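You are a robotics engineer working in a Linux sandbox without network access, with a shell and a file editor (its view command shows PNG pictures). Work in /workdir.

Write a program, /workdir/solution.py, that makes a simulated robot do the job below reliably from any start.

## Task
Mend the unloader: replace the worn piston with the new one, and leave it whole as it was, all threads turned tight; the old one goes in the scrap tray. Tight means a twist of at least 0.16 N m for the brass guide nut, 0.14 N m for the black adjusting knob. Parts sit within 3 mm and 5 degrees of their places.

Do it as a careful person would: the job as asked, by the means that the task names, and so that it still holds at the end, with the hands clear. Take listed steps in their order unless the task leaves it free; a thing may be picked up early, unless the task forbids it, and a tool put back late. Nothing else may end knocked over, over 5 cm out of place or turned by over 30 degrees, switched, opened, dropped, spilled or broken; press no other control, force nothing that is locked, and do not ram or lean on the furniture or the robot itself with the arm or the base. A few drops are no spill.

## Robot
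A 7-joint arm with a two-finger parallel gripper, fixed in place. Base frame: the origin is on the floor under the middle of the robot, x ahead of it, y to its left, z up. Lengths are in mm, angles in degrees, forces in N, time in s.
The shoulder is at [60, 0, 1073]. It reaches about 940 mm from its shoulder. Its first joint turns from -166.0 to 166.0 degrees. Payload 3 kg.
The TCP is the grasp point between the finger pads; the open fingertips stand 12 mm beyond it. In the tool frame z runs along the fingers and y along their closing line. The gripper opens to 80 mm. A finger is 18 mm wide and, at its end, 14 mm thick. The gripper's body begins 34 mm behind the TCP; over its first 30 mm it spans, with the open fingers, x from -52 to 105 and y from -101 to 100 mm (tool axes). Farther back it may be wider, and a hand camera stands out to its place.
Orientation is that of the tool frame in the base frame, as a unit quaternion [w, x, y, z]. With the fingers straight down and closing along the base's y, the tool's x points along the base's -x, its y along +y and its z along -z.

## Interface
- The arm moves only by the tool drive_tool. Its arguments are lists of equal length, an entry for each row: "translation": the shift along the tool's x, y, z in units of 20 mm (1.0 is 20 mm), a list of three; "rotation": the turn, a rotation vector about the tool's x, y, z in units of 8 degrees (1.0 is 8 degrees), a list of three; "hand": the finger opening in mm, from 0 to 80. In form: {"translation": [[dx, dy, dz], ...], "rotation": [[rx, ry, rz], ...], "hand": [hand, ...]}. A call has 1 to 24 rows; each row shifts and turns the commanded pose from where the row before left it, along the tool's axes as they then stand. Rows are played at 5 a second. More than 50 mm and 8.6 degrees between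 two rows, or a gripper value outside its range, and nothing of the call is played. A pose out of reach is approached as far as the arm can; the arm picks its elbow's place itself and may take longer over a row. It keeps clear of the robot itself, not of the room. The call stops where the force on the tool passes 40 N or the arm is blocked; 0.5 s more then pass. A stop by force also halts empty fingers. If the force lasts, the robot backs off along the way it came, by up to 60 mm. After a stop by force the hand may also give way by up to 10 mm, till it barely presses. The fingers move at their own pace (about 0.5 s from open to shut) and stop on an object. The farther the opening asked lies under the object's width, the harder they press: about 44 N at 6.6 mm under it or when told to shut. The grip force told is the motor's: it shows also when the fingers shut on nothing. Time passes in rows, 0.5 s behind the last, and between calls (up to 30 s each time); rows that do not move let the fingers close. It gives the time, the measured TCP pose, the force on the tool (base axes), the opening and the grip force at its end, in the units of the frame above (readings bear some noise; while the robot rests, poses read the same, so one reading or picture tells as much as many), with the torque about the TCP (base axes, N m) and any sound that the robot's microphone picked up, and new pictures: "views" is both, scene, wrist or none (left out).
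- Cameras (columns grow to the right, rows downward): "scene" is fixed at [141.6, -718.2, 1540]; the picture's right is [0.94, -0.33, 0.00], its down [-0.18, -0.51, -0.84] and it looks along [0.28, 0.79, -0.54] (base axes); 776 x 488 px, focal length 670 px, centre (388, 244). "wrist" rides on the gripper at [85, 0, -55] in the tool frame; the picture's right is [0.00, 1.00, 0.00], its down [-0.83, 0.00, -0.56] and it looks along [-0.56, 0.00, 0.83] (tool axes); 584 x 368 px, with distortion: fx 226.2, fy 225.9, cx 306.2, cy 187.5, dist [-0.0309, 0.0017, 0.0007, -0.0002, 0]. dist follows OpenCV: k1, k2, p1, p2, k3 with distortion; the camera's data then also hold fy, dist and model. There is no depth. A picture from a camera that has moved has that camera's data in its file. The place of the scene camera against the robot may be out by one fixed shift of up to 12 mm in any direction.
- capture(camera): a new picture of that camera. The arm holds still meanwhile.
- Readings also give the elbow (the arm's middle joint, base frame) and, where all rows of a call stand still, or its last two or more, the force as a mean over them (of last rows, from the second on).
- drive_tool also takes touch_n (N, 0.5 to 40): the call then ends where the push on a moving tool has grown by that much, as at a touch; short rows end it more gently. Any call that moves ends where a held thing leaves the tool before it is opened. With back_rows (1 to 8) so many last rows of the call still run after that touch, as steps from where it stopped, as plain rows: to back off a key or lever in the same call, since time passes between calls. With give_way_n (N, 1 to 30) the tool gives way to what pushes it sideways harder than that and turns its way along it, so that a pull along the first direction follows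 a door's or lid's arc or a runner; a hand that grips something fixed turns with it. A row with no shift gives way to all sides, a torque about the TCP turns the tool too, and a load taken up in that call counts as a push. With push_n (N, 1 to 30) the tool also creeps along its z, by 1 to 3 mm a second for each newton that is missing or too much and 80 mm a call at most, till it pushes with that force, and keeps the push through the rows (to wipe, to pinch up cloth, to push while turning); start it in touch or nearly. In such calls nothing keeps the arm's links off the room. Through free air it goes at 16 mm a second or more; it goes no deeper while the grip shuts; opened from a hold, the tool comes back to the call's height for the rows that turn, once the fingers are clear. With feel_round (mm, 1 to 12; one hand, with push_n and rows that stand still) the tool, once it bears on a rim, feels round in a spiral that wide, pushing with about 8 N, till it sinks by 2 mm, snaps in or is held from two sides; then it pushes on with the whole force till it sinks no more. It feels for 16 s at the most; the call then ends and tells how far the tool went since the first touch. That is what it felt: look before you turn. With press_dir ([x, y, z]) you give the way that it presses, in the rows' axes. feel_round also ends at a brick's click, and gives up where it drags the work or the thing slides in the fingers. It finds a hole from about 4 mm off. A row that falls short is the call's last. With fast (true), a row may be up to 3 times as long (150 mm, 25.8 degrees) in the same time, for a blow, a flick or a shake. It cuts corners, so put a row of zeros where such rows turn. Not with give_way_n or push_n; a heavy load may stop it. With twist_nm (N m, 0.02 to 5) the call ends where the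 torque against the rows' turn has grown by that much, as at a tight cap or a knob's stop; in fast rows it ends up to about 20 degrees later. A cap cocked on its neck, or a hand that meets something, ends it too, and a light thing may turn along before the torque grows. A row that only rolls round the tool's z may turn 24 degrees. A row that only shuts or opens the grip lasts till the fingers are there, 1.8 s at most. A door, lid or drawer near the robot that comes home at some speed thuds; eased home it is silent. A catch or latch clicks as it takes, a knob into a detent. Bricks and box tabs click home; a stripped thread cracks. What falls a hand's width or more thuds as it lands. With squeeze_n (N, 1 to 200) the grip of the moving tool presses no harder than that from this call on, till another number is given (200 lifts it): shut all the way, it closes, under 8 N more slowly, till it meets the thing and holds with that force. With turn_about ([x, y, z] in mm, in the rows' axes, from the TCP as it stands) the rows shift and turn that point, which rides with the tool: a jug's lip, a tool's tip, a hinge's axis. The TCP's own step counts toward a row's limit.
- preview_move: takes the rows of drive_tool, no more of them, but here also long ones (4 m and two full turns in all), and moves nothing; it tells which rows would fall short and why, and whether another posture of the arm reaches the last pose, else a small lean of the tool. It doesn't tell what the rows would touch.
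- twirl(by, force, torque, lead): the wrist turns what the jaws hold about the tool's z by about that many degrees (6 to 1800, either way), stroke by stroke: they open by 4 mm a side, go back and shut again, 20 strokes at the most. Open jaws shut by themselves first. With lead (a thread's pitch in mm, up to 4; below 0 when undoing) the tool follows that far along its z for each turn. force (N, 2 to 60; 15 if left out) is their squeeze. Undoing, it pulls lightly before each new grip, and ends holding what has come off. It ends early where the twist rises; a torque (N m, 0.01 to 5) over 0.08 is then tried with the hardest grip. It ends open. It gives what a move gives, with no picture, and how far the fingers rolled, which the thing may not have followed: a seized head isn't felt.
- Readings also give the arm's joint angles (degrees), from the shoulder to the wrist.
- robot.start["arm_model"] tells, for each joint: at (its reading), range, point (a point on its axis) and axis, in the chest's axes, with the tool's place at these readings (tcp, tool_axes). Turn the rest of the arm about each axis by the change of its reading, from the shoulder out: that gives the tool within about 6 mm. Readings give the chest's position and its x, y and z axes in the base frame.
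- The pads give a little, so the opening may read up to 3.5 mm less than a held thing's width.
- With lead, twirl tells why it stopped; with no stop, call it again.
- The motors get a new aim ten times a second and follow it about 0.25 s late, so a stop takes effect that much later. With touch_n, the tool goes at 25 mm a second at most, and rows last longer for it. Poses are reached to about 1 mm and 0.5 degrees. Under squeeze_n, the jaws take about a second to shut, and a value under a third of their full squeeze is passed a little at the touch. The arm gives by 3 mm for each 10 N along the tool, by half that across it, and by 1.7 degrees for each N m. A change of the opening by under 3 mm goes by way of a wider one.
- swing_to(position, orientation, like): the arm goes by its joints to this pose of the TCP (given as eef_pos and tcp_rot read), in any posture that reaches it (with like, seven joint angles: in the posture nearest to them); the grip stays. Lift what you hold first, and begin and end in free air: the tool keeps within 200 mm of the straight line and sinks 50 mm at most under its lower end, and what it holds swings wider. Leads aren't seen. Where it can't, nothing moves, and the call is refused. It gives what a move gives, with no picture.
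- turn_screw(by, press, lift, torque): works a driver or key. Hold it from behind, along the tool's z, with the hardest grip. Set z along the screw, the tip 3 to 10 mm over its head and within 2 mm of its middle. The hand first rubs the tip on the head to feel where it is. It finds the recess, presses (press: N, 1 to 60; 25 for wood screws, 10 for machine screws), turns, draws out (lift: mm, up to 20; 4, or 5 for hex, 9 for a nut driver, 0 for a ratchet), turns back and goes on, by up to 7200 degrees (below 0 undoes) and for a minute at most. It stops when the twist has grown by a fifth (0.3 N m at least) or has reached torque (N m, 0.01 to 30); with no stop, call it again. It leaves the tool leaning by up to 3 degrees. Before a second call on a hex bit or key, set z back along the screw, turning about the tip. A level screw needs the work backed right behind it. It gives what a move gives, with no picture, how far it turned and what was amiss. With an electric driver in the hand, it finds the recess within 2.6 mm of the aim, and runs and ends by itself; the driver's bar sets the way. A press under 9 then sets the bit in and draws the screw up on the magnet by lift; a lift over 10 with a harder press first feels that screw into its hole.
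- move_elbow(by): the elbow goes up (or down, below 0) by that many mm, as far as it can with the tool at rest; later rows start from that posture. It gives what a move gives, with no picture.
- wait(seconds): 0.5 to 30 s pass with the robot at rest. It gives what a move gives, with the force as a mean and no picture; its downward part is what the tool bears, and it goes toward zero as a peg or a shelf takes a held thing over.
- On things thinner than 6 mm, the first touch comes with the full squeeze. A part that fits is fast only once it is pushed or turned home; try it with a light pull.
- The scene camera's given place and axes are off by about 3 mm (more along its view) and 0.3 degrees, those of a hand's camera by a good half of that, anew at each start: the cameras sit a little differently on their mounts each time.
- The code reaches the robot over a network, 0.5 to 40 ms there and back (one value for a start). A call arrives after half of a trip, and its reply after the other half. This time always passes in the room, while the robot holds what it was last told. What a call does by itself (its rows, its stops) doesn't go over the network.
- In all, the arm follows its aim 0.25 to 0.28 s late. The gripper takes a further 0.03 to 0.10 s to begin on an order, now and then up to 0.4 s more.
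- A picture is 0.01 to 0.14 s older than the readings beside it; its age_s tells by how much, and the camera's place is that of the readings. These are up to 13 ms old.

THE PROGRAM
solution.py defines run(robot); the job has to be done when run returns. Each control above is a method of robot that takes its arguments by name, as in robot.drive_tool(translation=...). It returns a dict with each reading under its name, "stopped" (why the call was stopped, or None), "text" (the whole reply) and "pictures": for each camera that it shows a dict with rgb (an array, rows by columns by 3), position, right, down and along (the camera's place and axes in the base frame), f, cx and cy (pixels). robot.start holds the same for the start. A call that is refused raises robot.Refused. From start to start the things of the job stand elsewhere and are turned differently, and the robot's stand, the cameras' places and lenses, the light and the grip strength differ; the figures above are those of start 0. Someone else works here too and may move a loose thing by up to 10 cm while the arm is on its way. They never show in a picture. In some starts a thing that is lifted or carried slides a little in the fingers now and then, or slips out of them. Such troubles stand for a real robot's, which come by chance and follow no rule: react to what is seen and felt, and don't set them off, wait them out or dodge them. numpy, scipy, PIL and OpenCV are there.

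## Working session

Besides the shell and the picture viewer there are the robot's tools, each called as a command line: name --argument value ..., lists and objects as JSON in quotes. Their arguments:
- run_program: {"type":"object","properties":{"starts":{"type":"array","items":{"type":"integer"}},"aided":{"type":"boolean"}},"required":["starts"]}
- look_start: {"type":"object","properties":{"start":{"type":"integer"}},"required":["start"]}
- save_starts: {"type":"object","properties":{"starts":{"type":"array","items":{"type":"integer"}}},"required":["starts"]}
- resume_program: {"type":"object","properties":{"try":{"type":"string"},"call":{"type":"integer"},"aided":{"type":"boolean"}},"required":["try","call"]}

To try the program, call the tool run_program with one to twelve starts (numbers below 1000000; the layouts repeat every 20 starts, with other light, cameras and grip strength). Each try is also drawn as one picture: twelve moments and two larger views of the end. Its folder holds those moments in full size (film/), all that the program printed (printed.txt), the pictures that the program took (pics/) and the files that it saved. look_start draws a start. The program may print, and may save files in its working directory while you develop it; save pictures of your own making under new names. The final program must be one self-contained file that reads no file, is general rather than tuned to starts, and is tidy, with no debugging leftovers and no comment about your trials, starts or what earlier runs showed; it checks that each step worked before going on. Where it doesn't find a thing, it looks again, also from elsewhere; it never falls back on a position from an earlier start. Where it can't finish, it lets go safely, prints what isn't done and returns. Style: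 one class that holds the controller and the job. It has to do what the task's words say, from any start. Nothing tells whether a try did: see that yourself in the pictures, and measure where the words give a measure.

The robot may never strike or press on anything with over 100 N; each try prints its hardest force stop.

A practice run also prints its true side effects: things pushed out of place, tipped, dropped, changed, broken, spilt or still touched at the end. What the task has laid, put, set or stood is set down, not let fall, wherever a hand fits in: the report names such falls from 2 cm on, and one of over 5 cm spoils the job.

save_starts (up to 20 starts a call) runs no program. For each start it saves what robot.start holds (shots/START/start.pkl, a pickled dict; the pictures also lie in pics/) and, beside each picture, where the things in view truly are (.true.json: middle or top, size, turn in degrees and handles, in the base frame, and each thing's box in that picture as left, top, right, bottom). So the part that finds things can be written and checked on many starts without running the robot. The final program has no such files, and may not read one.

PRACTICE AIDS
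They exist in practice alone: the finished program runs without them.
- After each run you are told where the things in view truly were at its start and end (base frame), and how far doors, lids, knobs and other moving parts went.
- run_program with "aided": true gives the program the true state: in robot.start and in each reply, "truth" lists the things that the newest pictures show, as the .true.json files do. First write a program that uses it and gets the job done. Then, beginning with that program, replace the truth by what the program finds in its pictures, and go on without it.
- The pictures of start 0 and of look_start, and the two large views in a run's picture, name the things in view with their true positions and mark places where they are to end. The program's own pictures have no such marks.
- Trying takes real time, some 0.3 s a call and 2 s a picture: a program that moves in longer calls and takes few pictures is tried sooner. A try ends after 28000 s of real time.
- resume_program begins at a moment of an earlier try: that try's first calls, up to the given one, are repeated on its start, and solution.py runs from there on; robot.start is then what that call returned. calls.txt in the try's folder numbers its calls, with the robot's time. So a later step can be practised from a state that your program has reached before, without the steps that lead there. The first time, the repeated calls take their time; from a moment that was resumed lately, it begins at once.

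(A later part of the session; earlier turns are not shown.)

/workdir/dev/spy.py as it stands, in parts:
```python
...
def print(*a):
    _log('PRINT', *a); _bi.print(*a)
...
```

```bash
cd /workdir; cut -c1-210 runs/019_start23/log.txt | grep -v " look \|close_fingers" | awk 'NR<45 || (NR>92 && NR<175)'; grep '\*' runs/019_start26/log.txt; ls runs/019_start23 | grep -v pkl; grep -n "new piston" runs/019_start26/log.txt | head -5 | cut -c1-200
```

```text
   0 spot_valve 0.50 P[596.6 341.4 725.7]
  22 spot_valve 0.53 P[591.8 349.9 726.9]
  35 calibrate -> True [589.9 349.9 721.7] 0.01 [ 86.2   0.5 -52. ] TRUE [  0.1   0.1 101.3] tilt 0 yaw -90.0 
  60  search [(0.51, [-88.0, 204.0, 15.0], 0), (0.51, [-88.0, 204.0, 15.0], 0), (0.51, [-88.0, 204.0, 15.0], 0), (0.5, [-88.0, 204.0, 15.0], 0)] 2s
  60 find_fixture tray -> None s=0.51 [-88.3 204.2  15. ] lean 0 hd 56 TRUE [-89.8 204.1   4.3] tilt None yaw -124.0 
  64  search [(0.53, [20.0, -190.0, 9.0], 0), (0.51, [20.0, -190.0, 9.0], 0), (0.45, [179.0, 306.0, 9.0], 0), (0.45, [179.0, 306.0, 9.0], 0)] 6s
  64 find_fixture holder -> None s=0.53 [  20.  -190.2    9. ] lean 0 hd -0  [6s]
  64 > take_off knob call 27
  72  sight knob P[ 0.  0. 62.] view -> True s=0.42 [ -0.    0.  100.3] lean 0 hd 1 TRUE [  0.1   0.1 101.3] tilt 0 yaw -90.0 
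  72  > pick_up knob call 29
  79   lower (0,0,128.0,-21.7,0) 10 -> -0.9 [  0.9   1.  127.1 -21.7   0. ] F[-0.1, 0.3, -0.6] Tz-0.03 w70.8 g0.2 
  79   > unscrew knob call 33
  85    turn 180 0.8 21 -> True [ -0.3   0.3 128.  158.7   0. ] F[-4.9, 1.4, -0.2] Tz0.01 w50.4 g33.6 
  93    turn 180 0.8 21 -> True [  0.1   0.1 128.9 158.6  -0.1] F[-3.7, 2.1, -2.4] Tz0.05 w50.5 g33.8 
 101    turn 180 0.8 21 -> True [  0.1  -0.  128.5 158.4   0.1] F[-0.3, -1.3, -1.7] Tz0.0 w50.2 g32.7 
 109    turn 180 0.8 21 -> True [  0.    0.2 129.2 158.6  -0.1] F[-2.2, -1.2, 0.1] Tz0.03 w50.7 g33.6 
 117    turn 180 0.8 21 -> True [  0.    0.1 129.3 158.6  -0.1] F[1.4, -0.8, 0.1] Tz0.05 w50.5 g33.3 
 125    turn 160 0.7 21 -> True [ -1.    0.8 128.7 138.4  -0.1] F[1.5, 3.6, 0.6] Tz0.02 w50.5 g32.8 
 128    turn 25 1.5 2.5 -> True [ -0.9   0.3 129.  163.4   0. ] F[-2.3, 0.7, 0.5] Tz0.05 w50.5 g32.6 
 130    comes_free knob -> True [ -0.2   0.1 136.7 163.3   0.4] F[0.6, 0.7, -1.3] Tz0.05 w50.5 g33.0 
 130 > set_down call 64
 130     * preview_move every row is in reach
 130  plan_set_down -> ([-120.    0.    0.],[-119.1    0.1   62.5    0.     0. ])  
 139  has_slid view -> True m=0.77 [-120.4    0.5  181. ] lean 1 hd 22 fit [-120.4    0.5  181.1] lean 1 hd 22 TRUE [-118.9    0.1  182.3] tilt 0 yaw 113.0 
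 139 > set_down call 68
 139  plan_set_down -> ([-120.    0.    0.],[-118.     0.1   62.2    0.     0. ])  
 141  has_slid view -> False m=0.77 [-119.3    0.2  180.8] lean 1 hd 22 fit [-119.3    0.2  180.9] lean 1 hd 22 TRUE [-118.9    0.1  182.3] tilt 0 yaw 113.0 
 141  spot_is_free [-120.    0.    0.] view -> True  
 150  lower [-118.     0.1   52.2    0.     0. ] 16 -> 10.1 [-118.1    0.3   62.3   -0.1   -0.2] F[0.0, 0.1, 1.2] Tz-0.01 w50.5 g32.6 
 151 > take_off knob call 75
 155  sight knob P[-120.   -0.    0.] view -> True s=0.39 [-118.9    0.    38.2] lean 0 hd 23 TRUE [-118.9    0.1   39.3] tilt 0 yaw 113.0 
 155 > take_off collar call 79
 158  sight collar P[  0.   0. 117.] view -> True s=0.39 [ -0.    0.  122.6] lean 0 hd 0 TRUE [  0.1   0.1 123.3] tilt 0 yaw -90.0 
 158  > pick_up collar call 81
 164   lower (0,0,131.5,0,0) 10 -> 1.5 [ -1.6  -0.2 133.   -0.1  -0.1] F[0.7, 0.3, 0.1] Tz0.01 w45.3 g0.0 
 165 > set_down call 86
 165  plan_set_down -> ([-120. -160.    0.],[-121.6 -160.3   15.3    0.     0. ])  
 171  has_slid view -> False m=0.67 [-119.2 -159.3  148. ] lean 0 hd -0 fit [-118.5 -159.4  148.3] lean 1 hd 0 TRUE [-118.9 -159.9  149.3] tilt 0 yaw -90.0 
 171  spot_is_free [-120. -160.    0.] view -> True  
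 180  lower [-121.6 -160.3    5.3    0.     0. ] 16 -> 10.0 [-120.8 -160.3   15.3   -0.1   -0.1] F[-0.3, -0.1, 0.0] Tz0.01 w24.0 g24.8 
 181 > take_off collar call 94
 186  sight collar P[-120.  -160.    -0.6] view -> True s=0.55 [-118.8 -160.5    5. ] lean 0 hd 0 TRUE [-118.9 -159.9    5.3] tilt 0 yaw -90.0 
 186 > take_off spring call 98
 188  sight spring P[ 0.  0. 89.] view -> True s=0.43 [  0.   -0.  103.4] lean 0 hd 0 TRUE [  0.1  -0.9 103.3] tilt 0 yaw -90.0 
 356  > pick_up new piston call 197
 356   plan_grasp new piston -> ([  19.9 -190.1   78.     0.     0. ],32.0)  
 359   lower [  19.9 -190.1  120.5    0.     0. ] 0 -> -1.0 [  20.8 -188.6  119.5   -0.     0. ] F[0.5, -0.1, -0.1] Tz-0.02 w31.7 g0.2 
 360   sight new piston P[  19.9 -190.1    4. ] view -> True s=0.38 [  19.9 -190.2   49.5] lean 0 hd -0 TRUE [  20.1 -189.9   50.3] tilt 0 yaw -90.0 
 364   lower [  19.9 -190.2   78.     0.     0. ] 8 -> 1.0 [  20.5 -189.9   79.    -0.     0. ] F[-0.3, -0.7, -0.9] Tz0.0 w31.7 g0.0 
 364   sight new piston P[  19.9 -190.2    4. ] view -> True s=0.33 [  20.6 -190.    49.5] lean 0 hd -1 TRUE [  20.1 -189.9   50.3] tilt 0 yaw -90.0 
 366  > insert call 206
 375   has_slid view -> False m=0.58 [  1.7  -0.  150.5] lean 0 hd -1 fit [  3.7   0.  146.1] lean 5 hd -1 TRUE [  1.1   0.1 151.3] tilt 0 yaw -90.0 
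 387   lower [ -0.   -0.  110.7   0.   -0. ] 120 -> 4.5 [ -0.1   0.5 115.2  -0.    0. ] F[-0.3, -0.6, 0.7] Tz0.01 w11.6 g42.7 
 388 > put_on new piston call 214
 392  sight new piston P[ 0.  0. 40.] view -> True s=0.35 [-0.   0.  85.5] lean 0 hd 1 TRUE [-0.9  0.1 86.3] tilt 0 yaw -90.0 
 392 > put_on nut call 218
 395  sight nut P[-120.4 -239.9   -0.3] view -> True s=0.52 [-120.4 -240.    11.2] lean 0 hd 60 TRUE [-119.9 -239.9   11.3] tilt 0 yaw -120.0 
 395  > pick_up nut call 220
 395   plan_grasp nut -> ([-120.4 -240.    28.7  -29.7    0. ],50.0)  
 404   lower [-120.4 -240.    48.3  -29.7    0. ] 0 -> 0.5 [-121.4 -240.3   48.8  -29.9   -0.1] F[-0.2, -0.6, -0.6] Tz0.02 w49.6 g0.2 
 404   sight nut P[-120.4 -240.    -0.3] view -> True s=0.48 [-120.2 -240.2   11.2] lean 0 hd 60 TRUE [-119.9 -239.9   11.3] tilt 0 yaw -120.0 
 408   lower [-120.2 -240.2   28.7  -29.7    0. ] 8 -> 0.4 [-120.5 -240.7   29.1  -29.9   -0.1] F[0.0, 0.0, -0.8] Tz-0.02 w49.6 g0.1 
 408   sight nut P[-120.2 -240.2   -0.3] view -> True s=0.44 [-120.1 -240.4   11.2] lean 0 hd 60 TRUE [-119.9 -239.9   11.3] tilt 0 yaw -120.0 
 410  > insert call 230
 424   has_slid view -> False m=0.67 [ -0.3  -0.3 152.9] lean 0 hd -90 fit [  0.4  -0.3 152. ] lean 1 hd -90 TRUE [  0.1  -0.9 151.3] tilt 1 yaw 86.0 
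 437   lower [  0.2   0.   95.6 180.3  -0.1] 120 -> 6.3 [  0.    0.4 101.9 180.3  -0.1] F[-0.2, -1.6, -0.6] Tz-0.01 w34.0 g33.0 
 437  > screw_on nut call 239
 440   turn -180 0 16 -> True [  0.2  -0.  101.    0.4  -0.1] F[-2.4, -1.4, 4.3] Tz-0.02 w34.0 g33.8 
 444   comes_free nut -> False [  0.2  -0.  101.    0.4  -0.2] F[2.1, -1.9, 0.8] Tz0.03 w34.0 g32.7 
 453   turn -180.6 -0.8 21 -> True [ 0.7  0.1 98.3 -0.6 -0.1] F[0.8, 3.7, 0.2] Tz0.04 w33.9 g34.1 
 461   turn -179.1 -0.7 21 -> True [ 0.8  0.2 98.1  0.1 -0.2] F[-0.4, -0.3, -0.2] Tz-0.06 w33.6 g34.0 
 469   turn -180.0 -0.8 21 -> True [ 0.1  0.2 99.2 -0.   0. ] F[-0.8, -0.1, 4.3] Tz-0.04 w33.7 g33.5 
 477   turn -180.5 -0.8 21 -> True [ 0.2  0.2 98.9 -0.5  0.1] F[0.9, 0.7, 3.3] Tz-0.03 w33.4 g33.6 
 485   turn -148.0 -0.6 21 -> True [ 0.   0.2 98.1 31.6  0. ] F[1.3, 0.9, -0.3] Tz0.05 w33.3 g33.5 
 491   turn -14 0 0.7 -> True [ 0.   0.2 98.1 18.   0.1] F[-0.7, 0.0, -0.6] Tz0.16 w33.3 g33.1 
 497   turn -14 0 0.7 -> True [ 0.   0.2 98.   4.2  0. ] F[-0.6, -0.4, 0.4] Tz0.29 w33.3 g33.4 
 503   turn -14 0 0.7 -> True [  0.1   0.2  98.1 -10.    0.1] F[0.7, 0.2, 0.0] Tz0.24 w33.4 g33.7 
 514   turn -14 0 0.7 -> True [ -1.1   0.6  99.3 155.6  -0.1] F[-1.1, 3.3, -0.7] Tz-0.23 w31.5 g32.7 
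 518   turn -14 0 0.7 -> False [  0.    0.2  99.3 148.8  -0.4] F[-0.9, 0.0, -0.1] Tz0.02 w29.5 g31.7 
 519   turn -14 0 0.7 -> False [  0.    0.2  99.3 148.2  -0.3] F[-0.7, 0.8, -0.8] Tz-0.07 w29.5 g31.8 
 520 > put_on nut call 279
 527  sight nut P[ 0.  0. 66.] view -> True s=0.38 [-0.   0.  77.2] lean 0 hd 29 TRUE [ 0.1  0.1 78.3] tilt 0 yaw 88.0 
 527 > put_on spring call 283
 530  sight spring P[-119.8  -99.4   -2. ] view -> True s=0.47 [-119.9  -99.5   12.4] lean 0 hd 90 TRUE [-119.9  -98.9   14.3] tilt 0 yaw 0.0 
 530  > pick_up spring call 285
 530   plan_grasp spring -> ([-119.9  -99.5   15.    45.     0. ],42.0)  
 539   lower [-119.9  -99.5   50.7   45.     0. ] 0 -> 0.6 [-119.4 -100.1   51.3   45.2    0.1] F[-0.8, -0.2, 0.2] Tz-0.04 w42.4 g0.1 
 540   sight spring P[-119.9  -99.5   -2. ] view -> False s=0.00 [-119.9  -99.5   12.4] lean 0 hd 90 TRUE [-199.9  -48.9   14.3] tilt 0 yaw -8.0 
 540 PRINT Setback: the spring is no longer where it was
 540 > put_on spring call 291
 545  sight spring P[-119.9  -99.5   -2. ] view -> False s=0.00 [-119.9  -99.5   12.4] lean 0 hd 90 TRUE [-199.9  -48.9   14.3] tilt 0 yaw -8.0 
 548  sight spring P[ 0.  0. 89.] view -> False s=-0.00 [-119.9  -99.5   12.4] lean 0 hd 90 TRUE [-199.9  -48.9   14.3] tilt 0 yaw -8.0 
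 551  sight spring P[-119.9  -99.5   -2. ] view -> False s=0.00 [-119.9  -99.5   12.4] lean 0 hd 90 TRUE [-199.9  -48.9   14.3] tilt 0 yaw -8.0 
 553  sight spring P[ 0.  0. 89.] view -> False s=0.00 [-119.9  -99.5   12.4] lean 0 hd 90 TRUE [-199.9  -48.9   14.3] tilt 0 yaw -8.0 
 556  search [(0.56, [-201.0, -49.0, 12.0], 0), (0.13, [-200.0, -51.0, 11.0], 90), (0.05, [-210.0, -50.0, 11.0], 90), (0.05, [-207.0, -53.0, 11.0], 90)] 1s
 569  study spring [-200.8  -48.9   12.3] view -> True s=0.50 [-200.4  -48.9   14.5] lean 0 hd -1 TRUE [-199.9  -48.9   14.3] tilt 0 yaw -8.0 
 569  > pick_up spring call 309
 569   plan_grasp spring -> ([-200.4  -48.9   17.1    0.     0. ],42.0)  
 580   lower [-200.4  -48.9   52.8    0.     0. ] 0 -> -0.4 [-200.3  -48.8   52.5    0.2   -0.1] F[0.1, -0.2, -0.5] Tz-0.04 w41.4 g0.1 
 580   sight spring P[-200.4  -48.9    0.1] view -> True s=0.51 [-199.8  -48.7   14.5] lean 0 hd -2 TRUE [-199.9  -48.9   14.3] tilt 0 yaw -8.0 
 584   lower [-199.8  -48.7   17.1    0.     0. ] 8 -> 0.6 [-199.4  -49.8   17.8    0.2   -0.1] F[0.0, -0.4, -0.2] Tz0.04 w41.4 g0.0 
 585   sight spring P[-199.8  -48.7    0.1] view -> True s=0.40 [-199.5  -48.7   14.5] lean 0 hd -2 TRUE [-199.9  -48.9   14.3] tilt 0 yaw -8.0 
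 587  > insert call 319
 598   has_slid view -> False m=0.55 [  1.4  -0.8 156.4] lean 0 hd -2 fit [ -2.5  -0.8 157.9] lean 12 hd 179 TRUE [  1.1  -0.9 156.3] tilt 0 yaw -7.0 
 608   lower [ -0.4  -0.  101.    0.   -0.1] 120 -> 6.1 [ -0.1   0.4 107.2  -0.4  -0. ] F[-0.3, -0.3, 0.3] Tz-0.02 w21.6 g26.0 
 609 > put_on spring call 327
 613  sight spring P[ 0.  0. 89.] view -> True s=0.47 [ -0.   -0.  103.4] lean 0 hd -1 TRUE [  0.1   0.1 103.3] tilt 0 yaw -7.0 
 613 > put_on collar call 331
 615  sight collar P[-118.8 -160.5   -0.6] view -> True s=0.55 [-119.  -160.4    5. ] lean 0 hd 0 TRUE [-118.9 -159.9    5.3] tilt 0 yaw -90.0 
 615  > pick_up collar call 333
 615   plan_grasp collar -> ([-119.  -160.4   13.9    0.     0. ],45.0)  
 625   lower [-119.  -160.4   35.9    0.     0. ] 0 -> -0.9 [-119.1 -160.    35.     0.2    0. ] F[-0.1, -0.4, 0.3] Tz0.01 w44.6 g0.0 
 626   sight collar P[-119.  -160.4   -0.6] view -> True s=0.56 [-118.6 -160.5    5. ] lean 0 hd -0 TRUE [-118.9 -159.9    5.3] tilt 0 yaw -90.0 
 629   lower [-118.6 -160.5   13.9    0.     0. ] 8 -> -0.0 [-118.3 -159.1   13.9   -0.2   -0. ] F[0.8, -0.1, -0.7] Tz0.01 w44.6 g0.0 
 630   sight collar P[-118.6 -160.5   -0.6] view -> True s=0.56 [-118.4 -160.5    5. ] lean 0 hd 0 TRUE [-118.9 -159.9    5.3] tilt 0 yaw -90.0 
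 632  > insert call 344
 643   has_slid view -> False m=0.67 [  0.2  -1.5 148. ] lean 0 hd 1 fit [ -1.1  -1.5 148.6] lean 1 hd 1 TRUE [ -0.9  -1.9 149.3] tilt 0 yaw -90.0 
 649   lower [ -0.1  -0.  127.    0.   -0. ] 120 -> 4.0 [  0.7  -0.  131.    0.3  -0.1] F[-0.8, 0.0, 0.2] Tz-0.01 w24.3 g25.1 
 650 > put_on collar call 351
 654  sight collar P[  0.   0. 117.] view -> True s=0.39 [ -0.  -0. 122.] lean 0 hd -0 TRUE [ -0.9   0.1 123.3] tilt 0 yaw -90.0 
 654 > put_on knob call 355
 656  sight knob P[-118.9    0.     0. ] view -> True s=0.38 [-118.9    0.1   38.2] lean 0 hd 23 TRUE [-118.9    0.1   39.3] tilt 0 yaw 113.0 
 656  > pick_up knob call 357
 656   plan_grasp knob -> ([-118.9    0.1   66.     0.5    0. ],71.0)  
 662   lower [-118.9    0.1  102.3    0.5    0. ] 0 -> -0.0 [-119.1   -0.4  102.3    0.6    0. ] F[-0.8, -0.3, 0.6] Tz0.0 w71.3 g0.1 
 663   sight knob P[-118.9    0.1    0. ] view -> True s=0.43 [-119.1    0.    38.2] lean 0 hd 24 TRUE [-118.9    0.1   39.3] tilt 0 yaw 113.0 
 133     * preview_move every row is in reach
 354     * preview_move would fall short: row 3 (row 3: the arm is stretched; short by 32.0 mm and 0.0 degrees; no clear posture reaches the last pose from here; it does with the tool turned by [21.0, -21.0, 0.0] degrees about the base axes)
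 354     * preview_move would fall short: row 4 (row 4: the arm is stretched; short by 29.0 mm and 7.0 degrees; no clear posture reaches the last pose from here; it does with the tool turned by [21.0, -21.0, 0.0] degrees about the base axes)
 354     * preview_move would fall short: row 5 (row 5: the arm is stretched; short by 31.0 mm and 7.0 degrees; no clear posture reaches the last pose from here; it does with the tool turned by [21.0, -21.0, 0.0] degrees about the base axes)
 354     * preview_move would fall short: row 3 (row 3: the arm is stretched; short by 13.0 mm and 0.0 degrees; no clear posture reaches the last pose from here; it does with the tool turned by [21.0, -21.0, 0.0] degrees about the base axes)
 354     * preview_move would fall short: row 4 (row 4: the arm is stretched; short by 50.0 mm and 0.0 degrees; no clear posture reaches the last pose from here)
 374    * drive_tool out of reach, approached as far as the arm can: row 5 (row 5: the arm is stretched; short by 31.0 mm and 0.0 degrees)
 379    * drive_tool out of reach, approached as far as the arm can: row 6 (row 6: the arm is stretched; short by 11.0 mm and 3.0 degrees)
 388     * drive_tool out of reach, approached as far as the arm can: row 18 (row 18: the arm is stretched; short by 7.0 mm and 3.0 degrees)
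 401     * drive_tool out of reach, approached as far as the arm can: row 7 (row 7: the arm is stretched; short by 2.0 mm and 8.0 degrees)
 404     * drive_tool out of reach, approached as far as the arm can: row 11 (row 11: the arm is stretched; short by 2.0 mm and 4.0 degrees)
 414     * drive_tool out of reach, approached as far as the arm can: row 16 (row 16: the arm is stretched; short by 27.0 mm and 7.0 degrees)
 426     * drive_tool out of reach, approached as far as the arm can: row 2 (row 2: the arm is stretched; short by 9.0 mm and 6.0 degrees)
 428     * drive_tool out of reach, approached as far as the arm can: row 2 (row 2: the arm is stretched; short by 3.0 mm and 3.0 degrees)
 430    * drive_tool out of reach, approached as far as the arm can: row 2 (row 2: the arm is stretched; short by 6.0 mm and 4.0 degrees)
 438    * drive_tool out of reach, approached as far as the arm can: row 6 (row 6: the arm is stretched; short by 21.0 mm and 7.0 degrees)
 446     * drive_tool out of reach, approached as far as the arm can: row 18 (row 18: the arm is stretched; short by 4.0 mm and 1.0 degrees)
 459     * drive_tool out of reach, approached as far as the arm can: row 12 (row 12: the arm is stretched; short by 2.0 mm and 4.0 degrees)
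 467    * drive_tool out of reach, approached as far as the arm can: row 2 (row 2: the arm is stretched; short by 6.0 mm and 6.0 degrees)
 471    * drive_tool out of reach, approached as far as the arm can: row 2 (row 2: the arm is stretched; short by 7.0 mm and 7.0 degrees)
 473    * drive_tool out of reach, approached as far as the arm can: row 2 (row 2: the arm is stretched; short by 6.0 mm and 6.0 degrees)
 475    * drive_tool out of reach, approached as far as the arm can: row 2 (row 2: the arm is stretched; short by 8.0 mm and 6.0 degrees)
 477    * drive_tool out of reach, approached as far as the arm can: row 2 (row 2: the arm is stretched; short by 7.0 mm and 5.0 degrees)
 479    * drive_tool out of reach, approached as far as the arm can: row 2 (row 2: the arm is stretched; short by 6.0 mm and 5.0 degrees)
 481    * drive_tool out of reach, approached as far as the arm can: row 2 (row 2: the arm is stretched; short by 8.0 mm and 7.0 degrees)
 483    * drive_tool out of reach, approached as far as the arm can: row 2 (row 2: the arm is stretched; short by 8.0 mm and 7.0 degrees)
calls.txt
film
film.png
log.txt
pics
printed.txt
solution.py
151: 374 > put_on new piston call 211
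154: 377  sight new piston P[ 219.  -118.5    4. ] view -> False s=0.00 [ 219.  -118.5   49.5] lean 0 hd 82 TRUE [  20.  -189.7   50.1] tilt 0 yaw -90.0 
156: 379  sight new piston P[ 0.  0. 40.] view -> False s=0.02 [ 219.  -118.5   49.5] lean 0 hd 82 TRUE [  20.  -189.7   50.1] tilt 0 yaw -90.0 
159: 382  sight new piston P[ 219.  -118.5    4. ] view -> False s=0.00 [ 219.  -118.5   49.5] lean 0 hd 82 TRUE [  20.  -189.7   50.1] tilt 0 yaw -90.0 
161: 384  sight new piston P[ 0.  0. 40.] view -> False s=0.03 [ 219.  -118.5   49.5] lean 0 hd 82 TRUE [  20.  -189.7   50.1] tilt 0 yaw -90.0 
```

```bash
cd /workdir; sed -n '1,22p;140,165p' runs/019_start26/log.txt | cut -c1-200; tail -32 runs/019_start23/log.txt | cut -c1-170; python - <<'E'
import pickle
s=pickle.load(open('/workdir/shots/3/start.pkl','rb')); print(s['arm_model']); print(s['text'])
E
```

```text
   0 spot_valve 0.46 P[692.  353.6 727.7]
  23 look 1 [ 601.7  313.  1072.2    0.     0. ]
  23 spot_valve 0.46 P[691.9 352.7 720.1]
  26  look 2 [-88.  -42.3 278.2   0.2   0. ]
  29  look 3 [ -0.4   3.5 180.5 -22.3  -0.2]
  32  look 4 [ -0.6  -2.2 175.3  67.4   0.1]
  36  look 5 [ -0.7  -0.4 178.4 157.5  -0.1]
  36 calibrate -> True [690.2 349.7 721.9] -0.06 [ 85.7  -1.6 -58.2] TRUE [ -0.2   0.3 101.1] tilt 0 yaw -90.0 
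  42 look 6 [-130.7  -40.   249.8    0.1    0. ]
  45 look 7 [-131.7 -259.4  250.5    0.1    0. ]
  49 look 8 [ 51.6 -78.  229.8  90.2  -0.2]
  52 look 9 [ -0.   19.1 229.8 169.7   0.3]
  58 look 10 [-129.   148.4  249.6   -0.1    0.2]
  62  look 11 [-131.1  -39.3  249.5   -0.1    0.2]
  62  search [(0.54, [-10.0, 190.0, 15.0], 0), (0.54, [-10.0, 190.0, 15.0], 0), (0.34, [-28.0, 186.0, 15.0], 0), (0.34, [-28.0, 186.0, 15.0], 0)] 2s
  62 find_fixture tray -> None s=0.54 [ -9.8 190.5  15. ] lean 0 hd 103 TRUE [-11.4 189.3   4.1] tilt None yaw -77.0 
  65  look 12 [-129.7  -39.9  249.8   -0.1    0.2]
  65  search [(0.58, [219.0, -119.0, 9.0], 0), (0.58, [219.0, -119.0, 9.0], 0), (0.51, [20.0, -191.0, 9.0], 0), (0.5, [20.0, -191.0, 9.0], 0)] 5s
  65 find_fixture holder -> None s=0.58 [ 219.  -118.5    9. ] lean 0 hd 82  [5s]
  65 > take_off knob call 27
  73  look 13 [  0.4  -0.5 161.8  -0.1  -0.2]
  73  sight knob P[ 0.  0. 62.] view -> True s=0.40 [-0.   0.  99.6] lean 0 hd -1 TRUE [ -0.2   0.3 101.1] tilt 0 yaw -90.0 
 354     * preview_move would fall short: row 3 (row 3: the arm is stretched; short by 13.0 mm and 0.0 degrees; no clear posture reaches the last pose from here; it does with the tool turned by [21.0,
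 354     * preview_move would fall short: row 4 (row 4: the arm is stretched; short by 50.0 mm and 0.0 degrees; no clear posture reaches the last pose from here)
 354  plan_set_down -> ([-29.2 185.8   4. ],[-28.3 185.6  78.9   0.    0. ])  
 362  look 30 [-28.  184.9 180.2  -0.1   0.1]
 362  has_slid view -> False m=0.61 [-29.  185.2 150.4] lean 0 hd 0 fit [-27.8 185.1 150.1] lean 1 hd 0 TRUE [-28.4 185.3 151.1] tilt 0 yaw -90.0 
 362   sight tray P[ -9.8 190.5   0. ] view -> True s=0.51 [ -9.7 187.5  15. ] lean 0 hd 103 TRUE [-11.4 189.3   4.1] tilt None yaw -77.0 
 362  spot_is_free [-29.2 185.8   4. ] view -> True  
 370  lower [-28.3 185.6  68.9   0.    0. ] 16 -> 10.5 [-28.9 184.7  79.3  -0.1   0.1] F[0.1, -0.9, -0.6] Tz0.01 w11.4 g39.8 
 370 > take_off worn piston call 207
 374  look 31 [-28.7 185.1 118.8  -0.1   0.1]
 374  sight worn piston P[-29.2 185.8   3.4] view -> True s=0.43 [-29.1 185.1  49. ] lean 0 hd -0 TRUE [-29.4 185.3  50.1] tilt 0 yaw -90.0 
 374 > put_on new piston call 211
 374    * drive_tool out of reach, approached as far as the arm can: row 5 (row 5: the arm is stretched; short by 31.0 mm and 0.0 degrees)
 377  look 32 [ 49.5  85.4 117.   -0.1   0.1]
 377  sight new piston P[ 219.  -118.5    4. ] view -> False s=0.00 [ 219.  -118.5   49.5] lean 0 hd 82 TRUE [  20.  -189.7   50.1] tilt 0 yaw -90.0 
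 379  look 33 [ -2.3   1.1 118.8  -0.1   0.1]
 379  sight new piston P[ 0.  0. 40.] view -> False s=0.02 [ 219.  -118.5   49.5] lean 0 hd 82 TRUE [  20.  -189.7   50.1] tilt 0 yaw -90.0 
 379    * drive_tool out of reach, approached as far as the arm can: row 6 (row 6: the arm is stretched; short by 11.0 mm and 3.0 degrees)
 382  look 34 [126.1 -69.1 120.9  35.1   0. ]
 382  sight new piston P[ 219.  -118.5    4. ] view -> False s=0.00 [ 219.  -118.5   49.5] lean 0 hd 82 TRUE [  20.  -189.7   50.1] tilt 0 yaw -90.0 
 384  look 35 [  0.8   1.  117.2  60.   -0. ]
 384  sight new piston P[ 0.  0. 40.] view -> False s=0.03 [ 219.  -118.5   49.5] lean 0 hd 82 TRUE [  20.  -189.7   50.1] tilt 0 yaw -90.0 
 388  look 36 [-128.1  -38.7  247.3   -0.3   -0.2]
 388  search [(0.21, [109.0, 27.0, 12.0], 90), (0.17, [111.0, 23.0, 12.0], 90), (0.17, [-124.0, -157.0, 45.0], 0), (0.15, [91.0, 63.0, 12.0], 90)] 9s
 388     * drive_tool out of reach, approached as far as the arm can: row 18 (row 18: the arm is stretched; short by 7.0 mm and 3.0 degrees)
 401   look 37 [ 83.2  26.7 121.  127.5  -0.1]
 667   look 61 [-119.3   -1.3   65.5    0.6    0. ]
 667   sight knob P[-119.1    0.     0. ] view -> True s=0.39 [-119.1    0.1   38.2] lean 0 hd 25 TRUE [-118.9    0.1   39.3] tilt 0 yaw 113.0 
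 669   close_fingers knob -> None [-119.4   -1.2   65.6    0.6    0. ] F[0.2, -1.1, 0.1] Tz-0.02 w50.5 g34.0 
 669  > insert call 367
 682   look 62 [ -0.3  -0.7 206.9 158.4  -0. ]
 682   has_slid view -> True m=0.70 [  0.3  -1.  180.4] lean 2 hd -177 fit [  0.4  -1.1 180.5] lean 2 hd -177 TRUE [ -0.9  -0.9 181.3] tilt 0 yaw -89.0 
 695   lower [ -1.2   0.6 127.1 158.3   1.6] 120 -> 4.7 [  0.1   0.1 131.8 158.3   1.5] F[0.6, -1.0, -0.3] Tz0.0 w50.4 g33.4 
 695  > screw_on knob call 375
 699   close_fingers knob -> None [  0.9  -0.3 128.1 158.3  -0.2] F[0.9, 3.2, -0.2] Tz-0.02 w50.6 g33.2 
 702   turn -180 0 16 -> True [ -0.6   0.3 127.2 -21.4  -0.2] F[-3.0, -4.9, 3.6] Tz0.0 w50.6 g33.6 
 707   comes_free knob -> False [ -0.6   0.3 127.2 -21.6  -0. ] F[-3.7, -6.0, -0.3] Tz0.05 w50.6 g33.2 
 713   close_fingers knob -> None [ -0.8   0.3 128.2 158.3  -0.2] F[-1.3, -2.5, 0.0] Tz-0.01 w50.6 g33.8 
 716   turn -180.6 -0.8 21 -> True [  0.8  -0.2 127.4 -22.5  -0.2] F[2.8, -0.5, 0.9] Tz-0.04 w50.6 g32.7 
 721   close_fingers knob -> None [  0.6   0.2 127.9 157.8  -0.1] F[-2.4, -3.1, 1.0] Tz0.06 w50.8 g33.5 
 724   turn -179.9 -0.7 21 -> True [ -0.3   0.2 127.2 -22.3   0. ] F[-3.1, 0.4, -0.2] Tz0.03 w50.8 g34.3 
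 730   close_fingers knob -> None [  0.    0.3 128.4 157.7   0.1] F[-0.4, 0.0, -0.1] Tz-0.03 w50.5 g34.1 
 732   turn -180.0 -0.7 21 -> True [  0.3  -0.2 127.7 -22.5  -0. ] F[1.7, 3.4, 0.3] Tz-0.01 w50.5 g34.1 
 738   close_fingers knob -> None [  0.2  -0.  128.  157.8   0.1] F[0.1, -1.1, -0.6] Tz0.0 w50.2 g34.0 
 740   turn -180.1 -0.8 21 -> True [  0.    0.2 127.3 -22.3   0.1] F[0.1, 0.7, 0.1] Tz0.05 w50.2 g34.2 
 746   close_fingers knob -> None [ -0.2  -0.  127.8 157.7   0. ] F[-0.1, -0.3, 0.4] Tz0.01 w50.3 g33.5 
 748   turn -146.7 -0.6 21 -> True [  0.1   0.1 127.2  10.8   0. ] F[0.8, 0.2, 0.2] Tz0.01 w50.3 g33.2 
 753   turn -14 0 0.7 -> True [  0.1   0.1 127.1  -2.9   0. ] F[0.5, -0.3, 0.3] Tz0.08 w50.3 g33.2 
 758   turn -14 0 0.7 -> True [  0.1   0.1 127.1 -16.6   0. ] F[0.2, 0.2, 0.9] Tz0.25 w50.3 g33.4 
 761   turn -14 0 0.7 -> False [  0.1   0.1 127.1 -22.    0. ] F[-0.2, 0.0, 0.1] Tz0.02 w50.3 g33.3 
 762   turn -14 0 0.7 -> False [  0.1   0.1 127.1 -22.    0. ] F[0.1, -0.5, 0.2] Tz0.07 w50.3 g33.9 
 763 > put_on knob call 413
 767  look 63 [  0.5  -0.4 162.3  -0.2  -0. ]
 767  sight knob P[ 0.  0. 62.] view -> True s=0.43 [ -0.   0. 100.] lean 0 hd -2 TRUE [  0.1   0.1 101.3] tilt 0 yaw -90.0 
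 767 > take_off worn piston call 417
 770  look 64 [-86.5 204.7 163.5  -0.1  -0. ]
 770  sight worn piston P[-87.  204.6   3.4] view -> True s=0.43 [-87.2 204.7  49. ] lean 0 hd 0 TRUE [-87.8 205.1  50.3] tilt 0 yaw -90.0 
 772 PRINT The unloader is mended.
{'at': [57.85, -3.51, 1.12, 122.66, 0.08, 60.84, 58.92], 'range': [[-164.0, 164.0], [-99.0, 99.0], [-164.0, 164.0], [6.0, 174.0], [-164.0, 164.0], [-33.0, 179.0], [-209.0, 119.0]], 'point': [[60.0, 0.0, 0.0], [60.0, 0.0, 0.0], [49.7, -16.4, 315.4], [92.1, 54.2, 320.5], [285.8, 375.9, 205.4], [285.8, 375.9, 205.4], [331.3, 451.3, 98.4]], 'axis': [[0.0, 0.0, 1.0], [-0.8467, 0.5321, 0.0], [-0.0326, -0.0518, 0.9981], [-0.8569, 0.5155, -0.0012], [0.4507, 0.748, -0.4872], [-0.8566, 0.516, 0.0], [0.0, 0.0, -1.0]], 'slides': [False, False, False, False, False, False, False], 'tcp': [331.3, 451.3, -1.6], 'tool_axes': [[-1.0, -0.0002, 0.0], [-0.0002, 1.0, 0.0], [0.0, 0.0, -1.0]]}
time_s: 0.0
eef_pos: [331.3, 451.3, 1071.5]
tcp_rot: [0.0, 0.0, 1.0, 0.0]
force: [-0.6, -0.1, -0.3]
torque: [-0.02, 0.03, 0.03]
gripper_width: 79.8
finger_force: 0.0
joint angles: [57.8, -3.5, 1.1, 122.7, 0.1, 60.8, 58.9]
elbow: [89.3, 51.6, 1391.3]
chest position: [0.1, 0.0, 1073.1]
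chest axes: [[1.0, 0.0, 0.0], [0.0, 1.0, 0.0], [0.0, 0.0, 1.0]]
```

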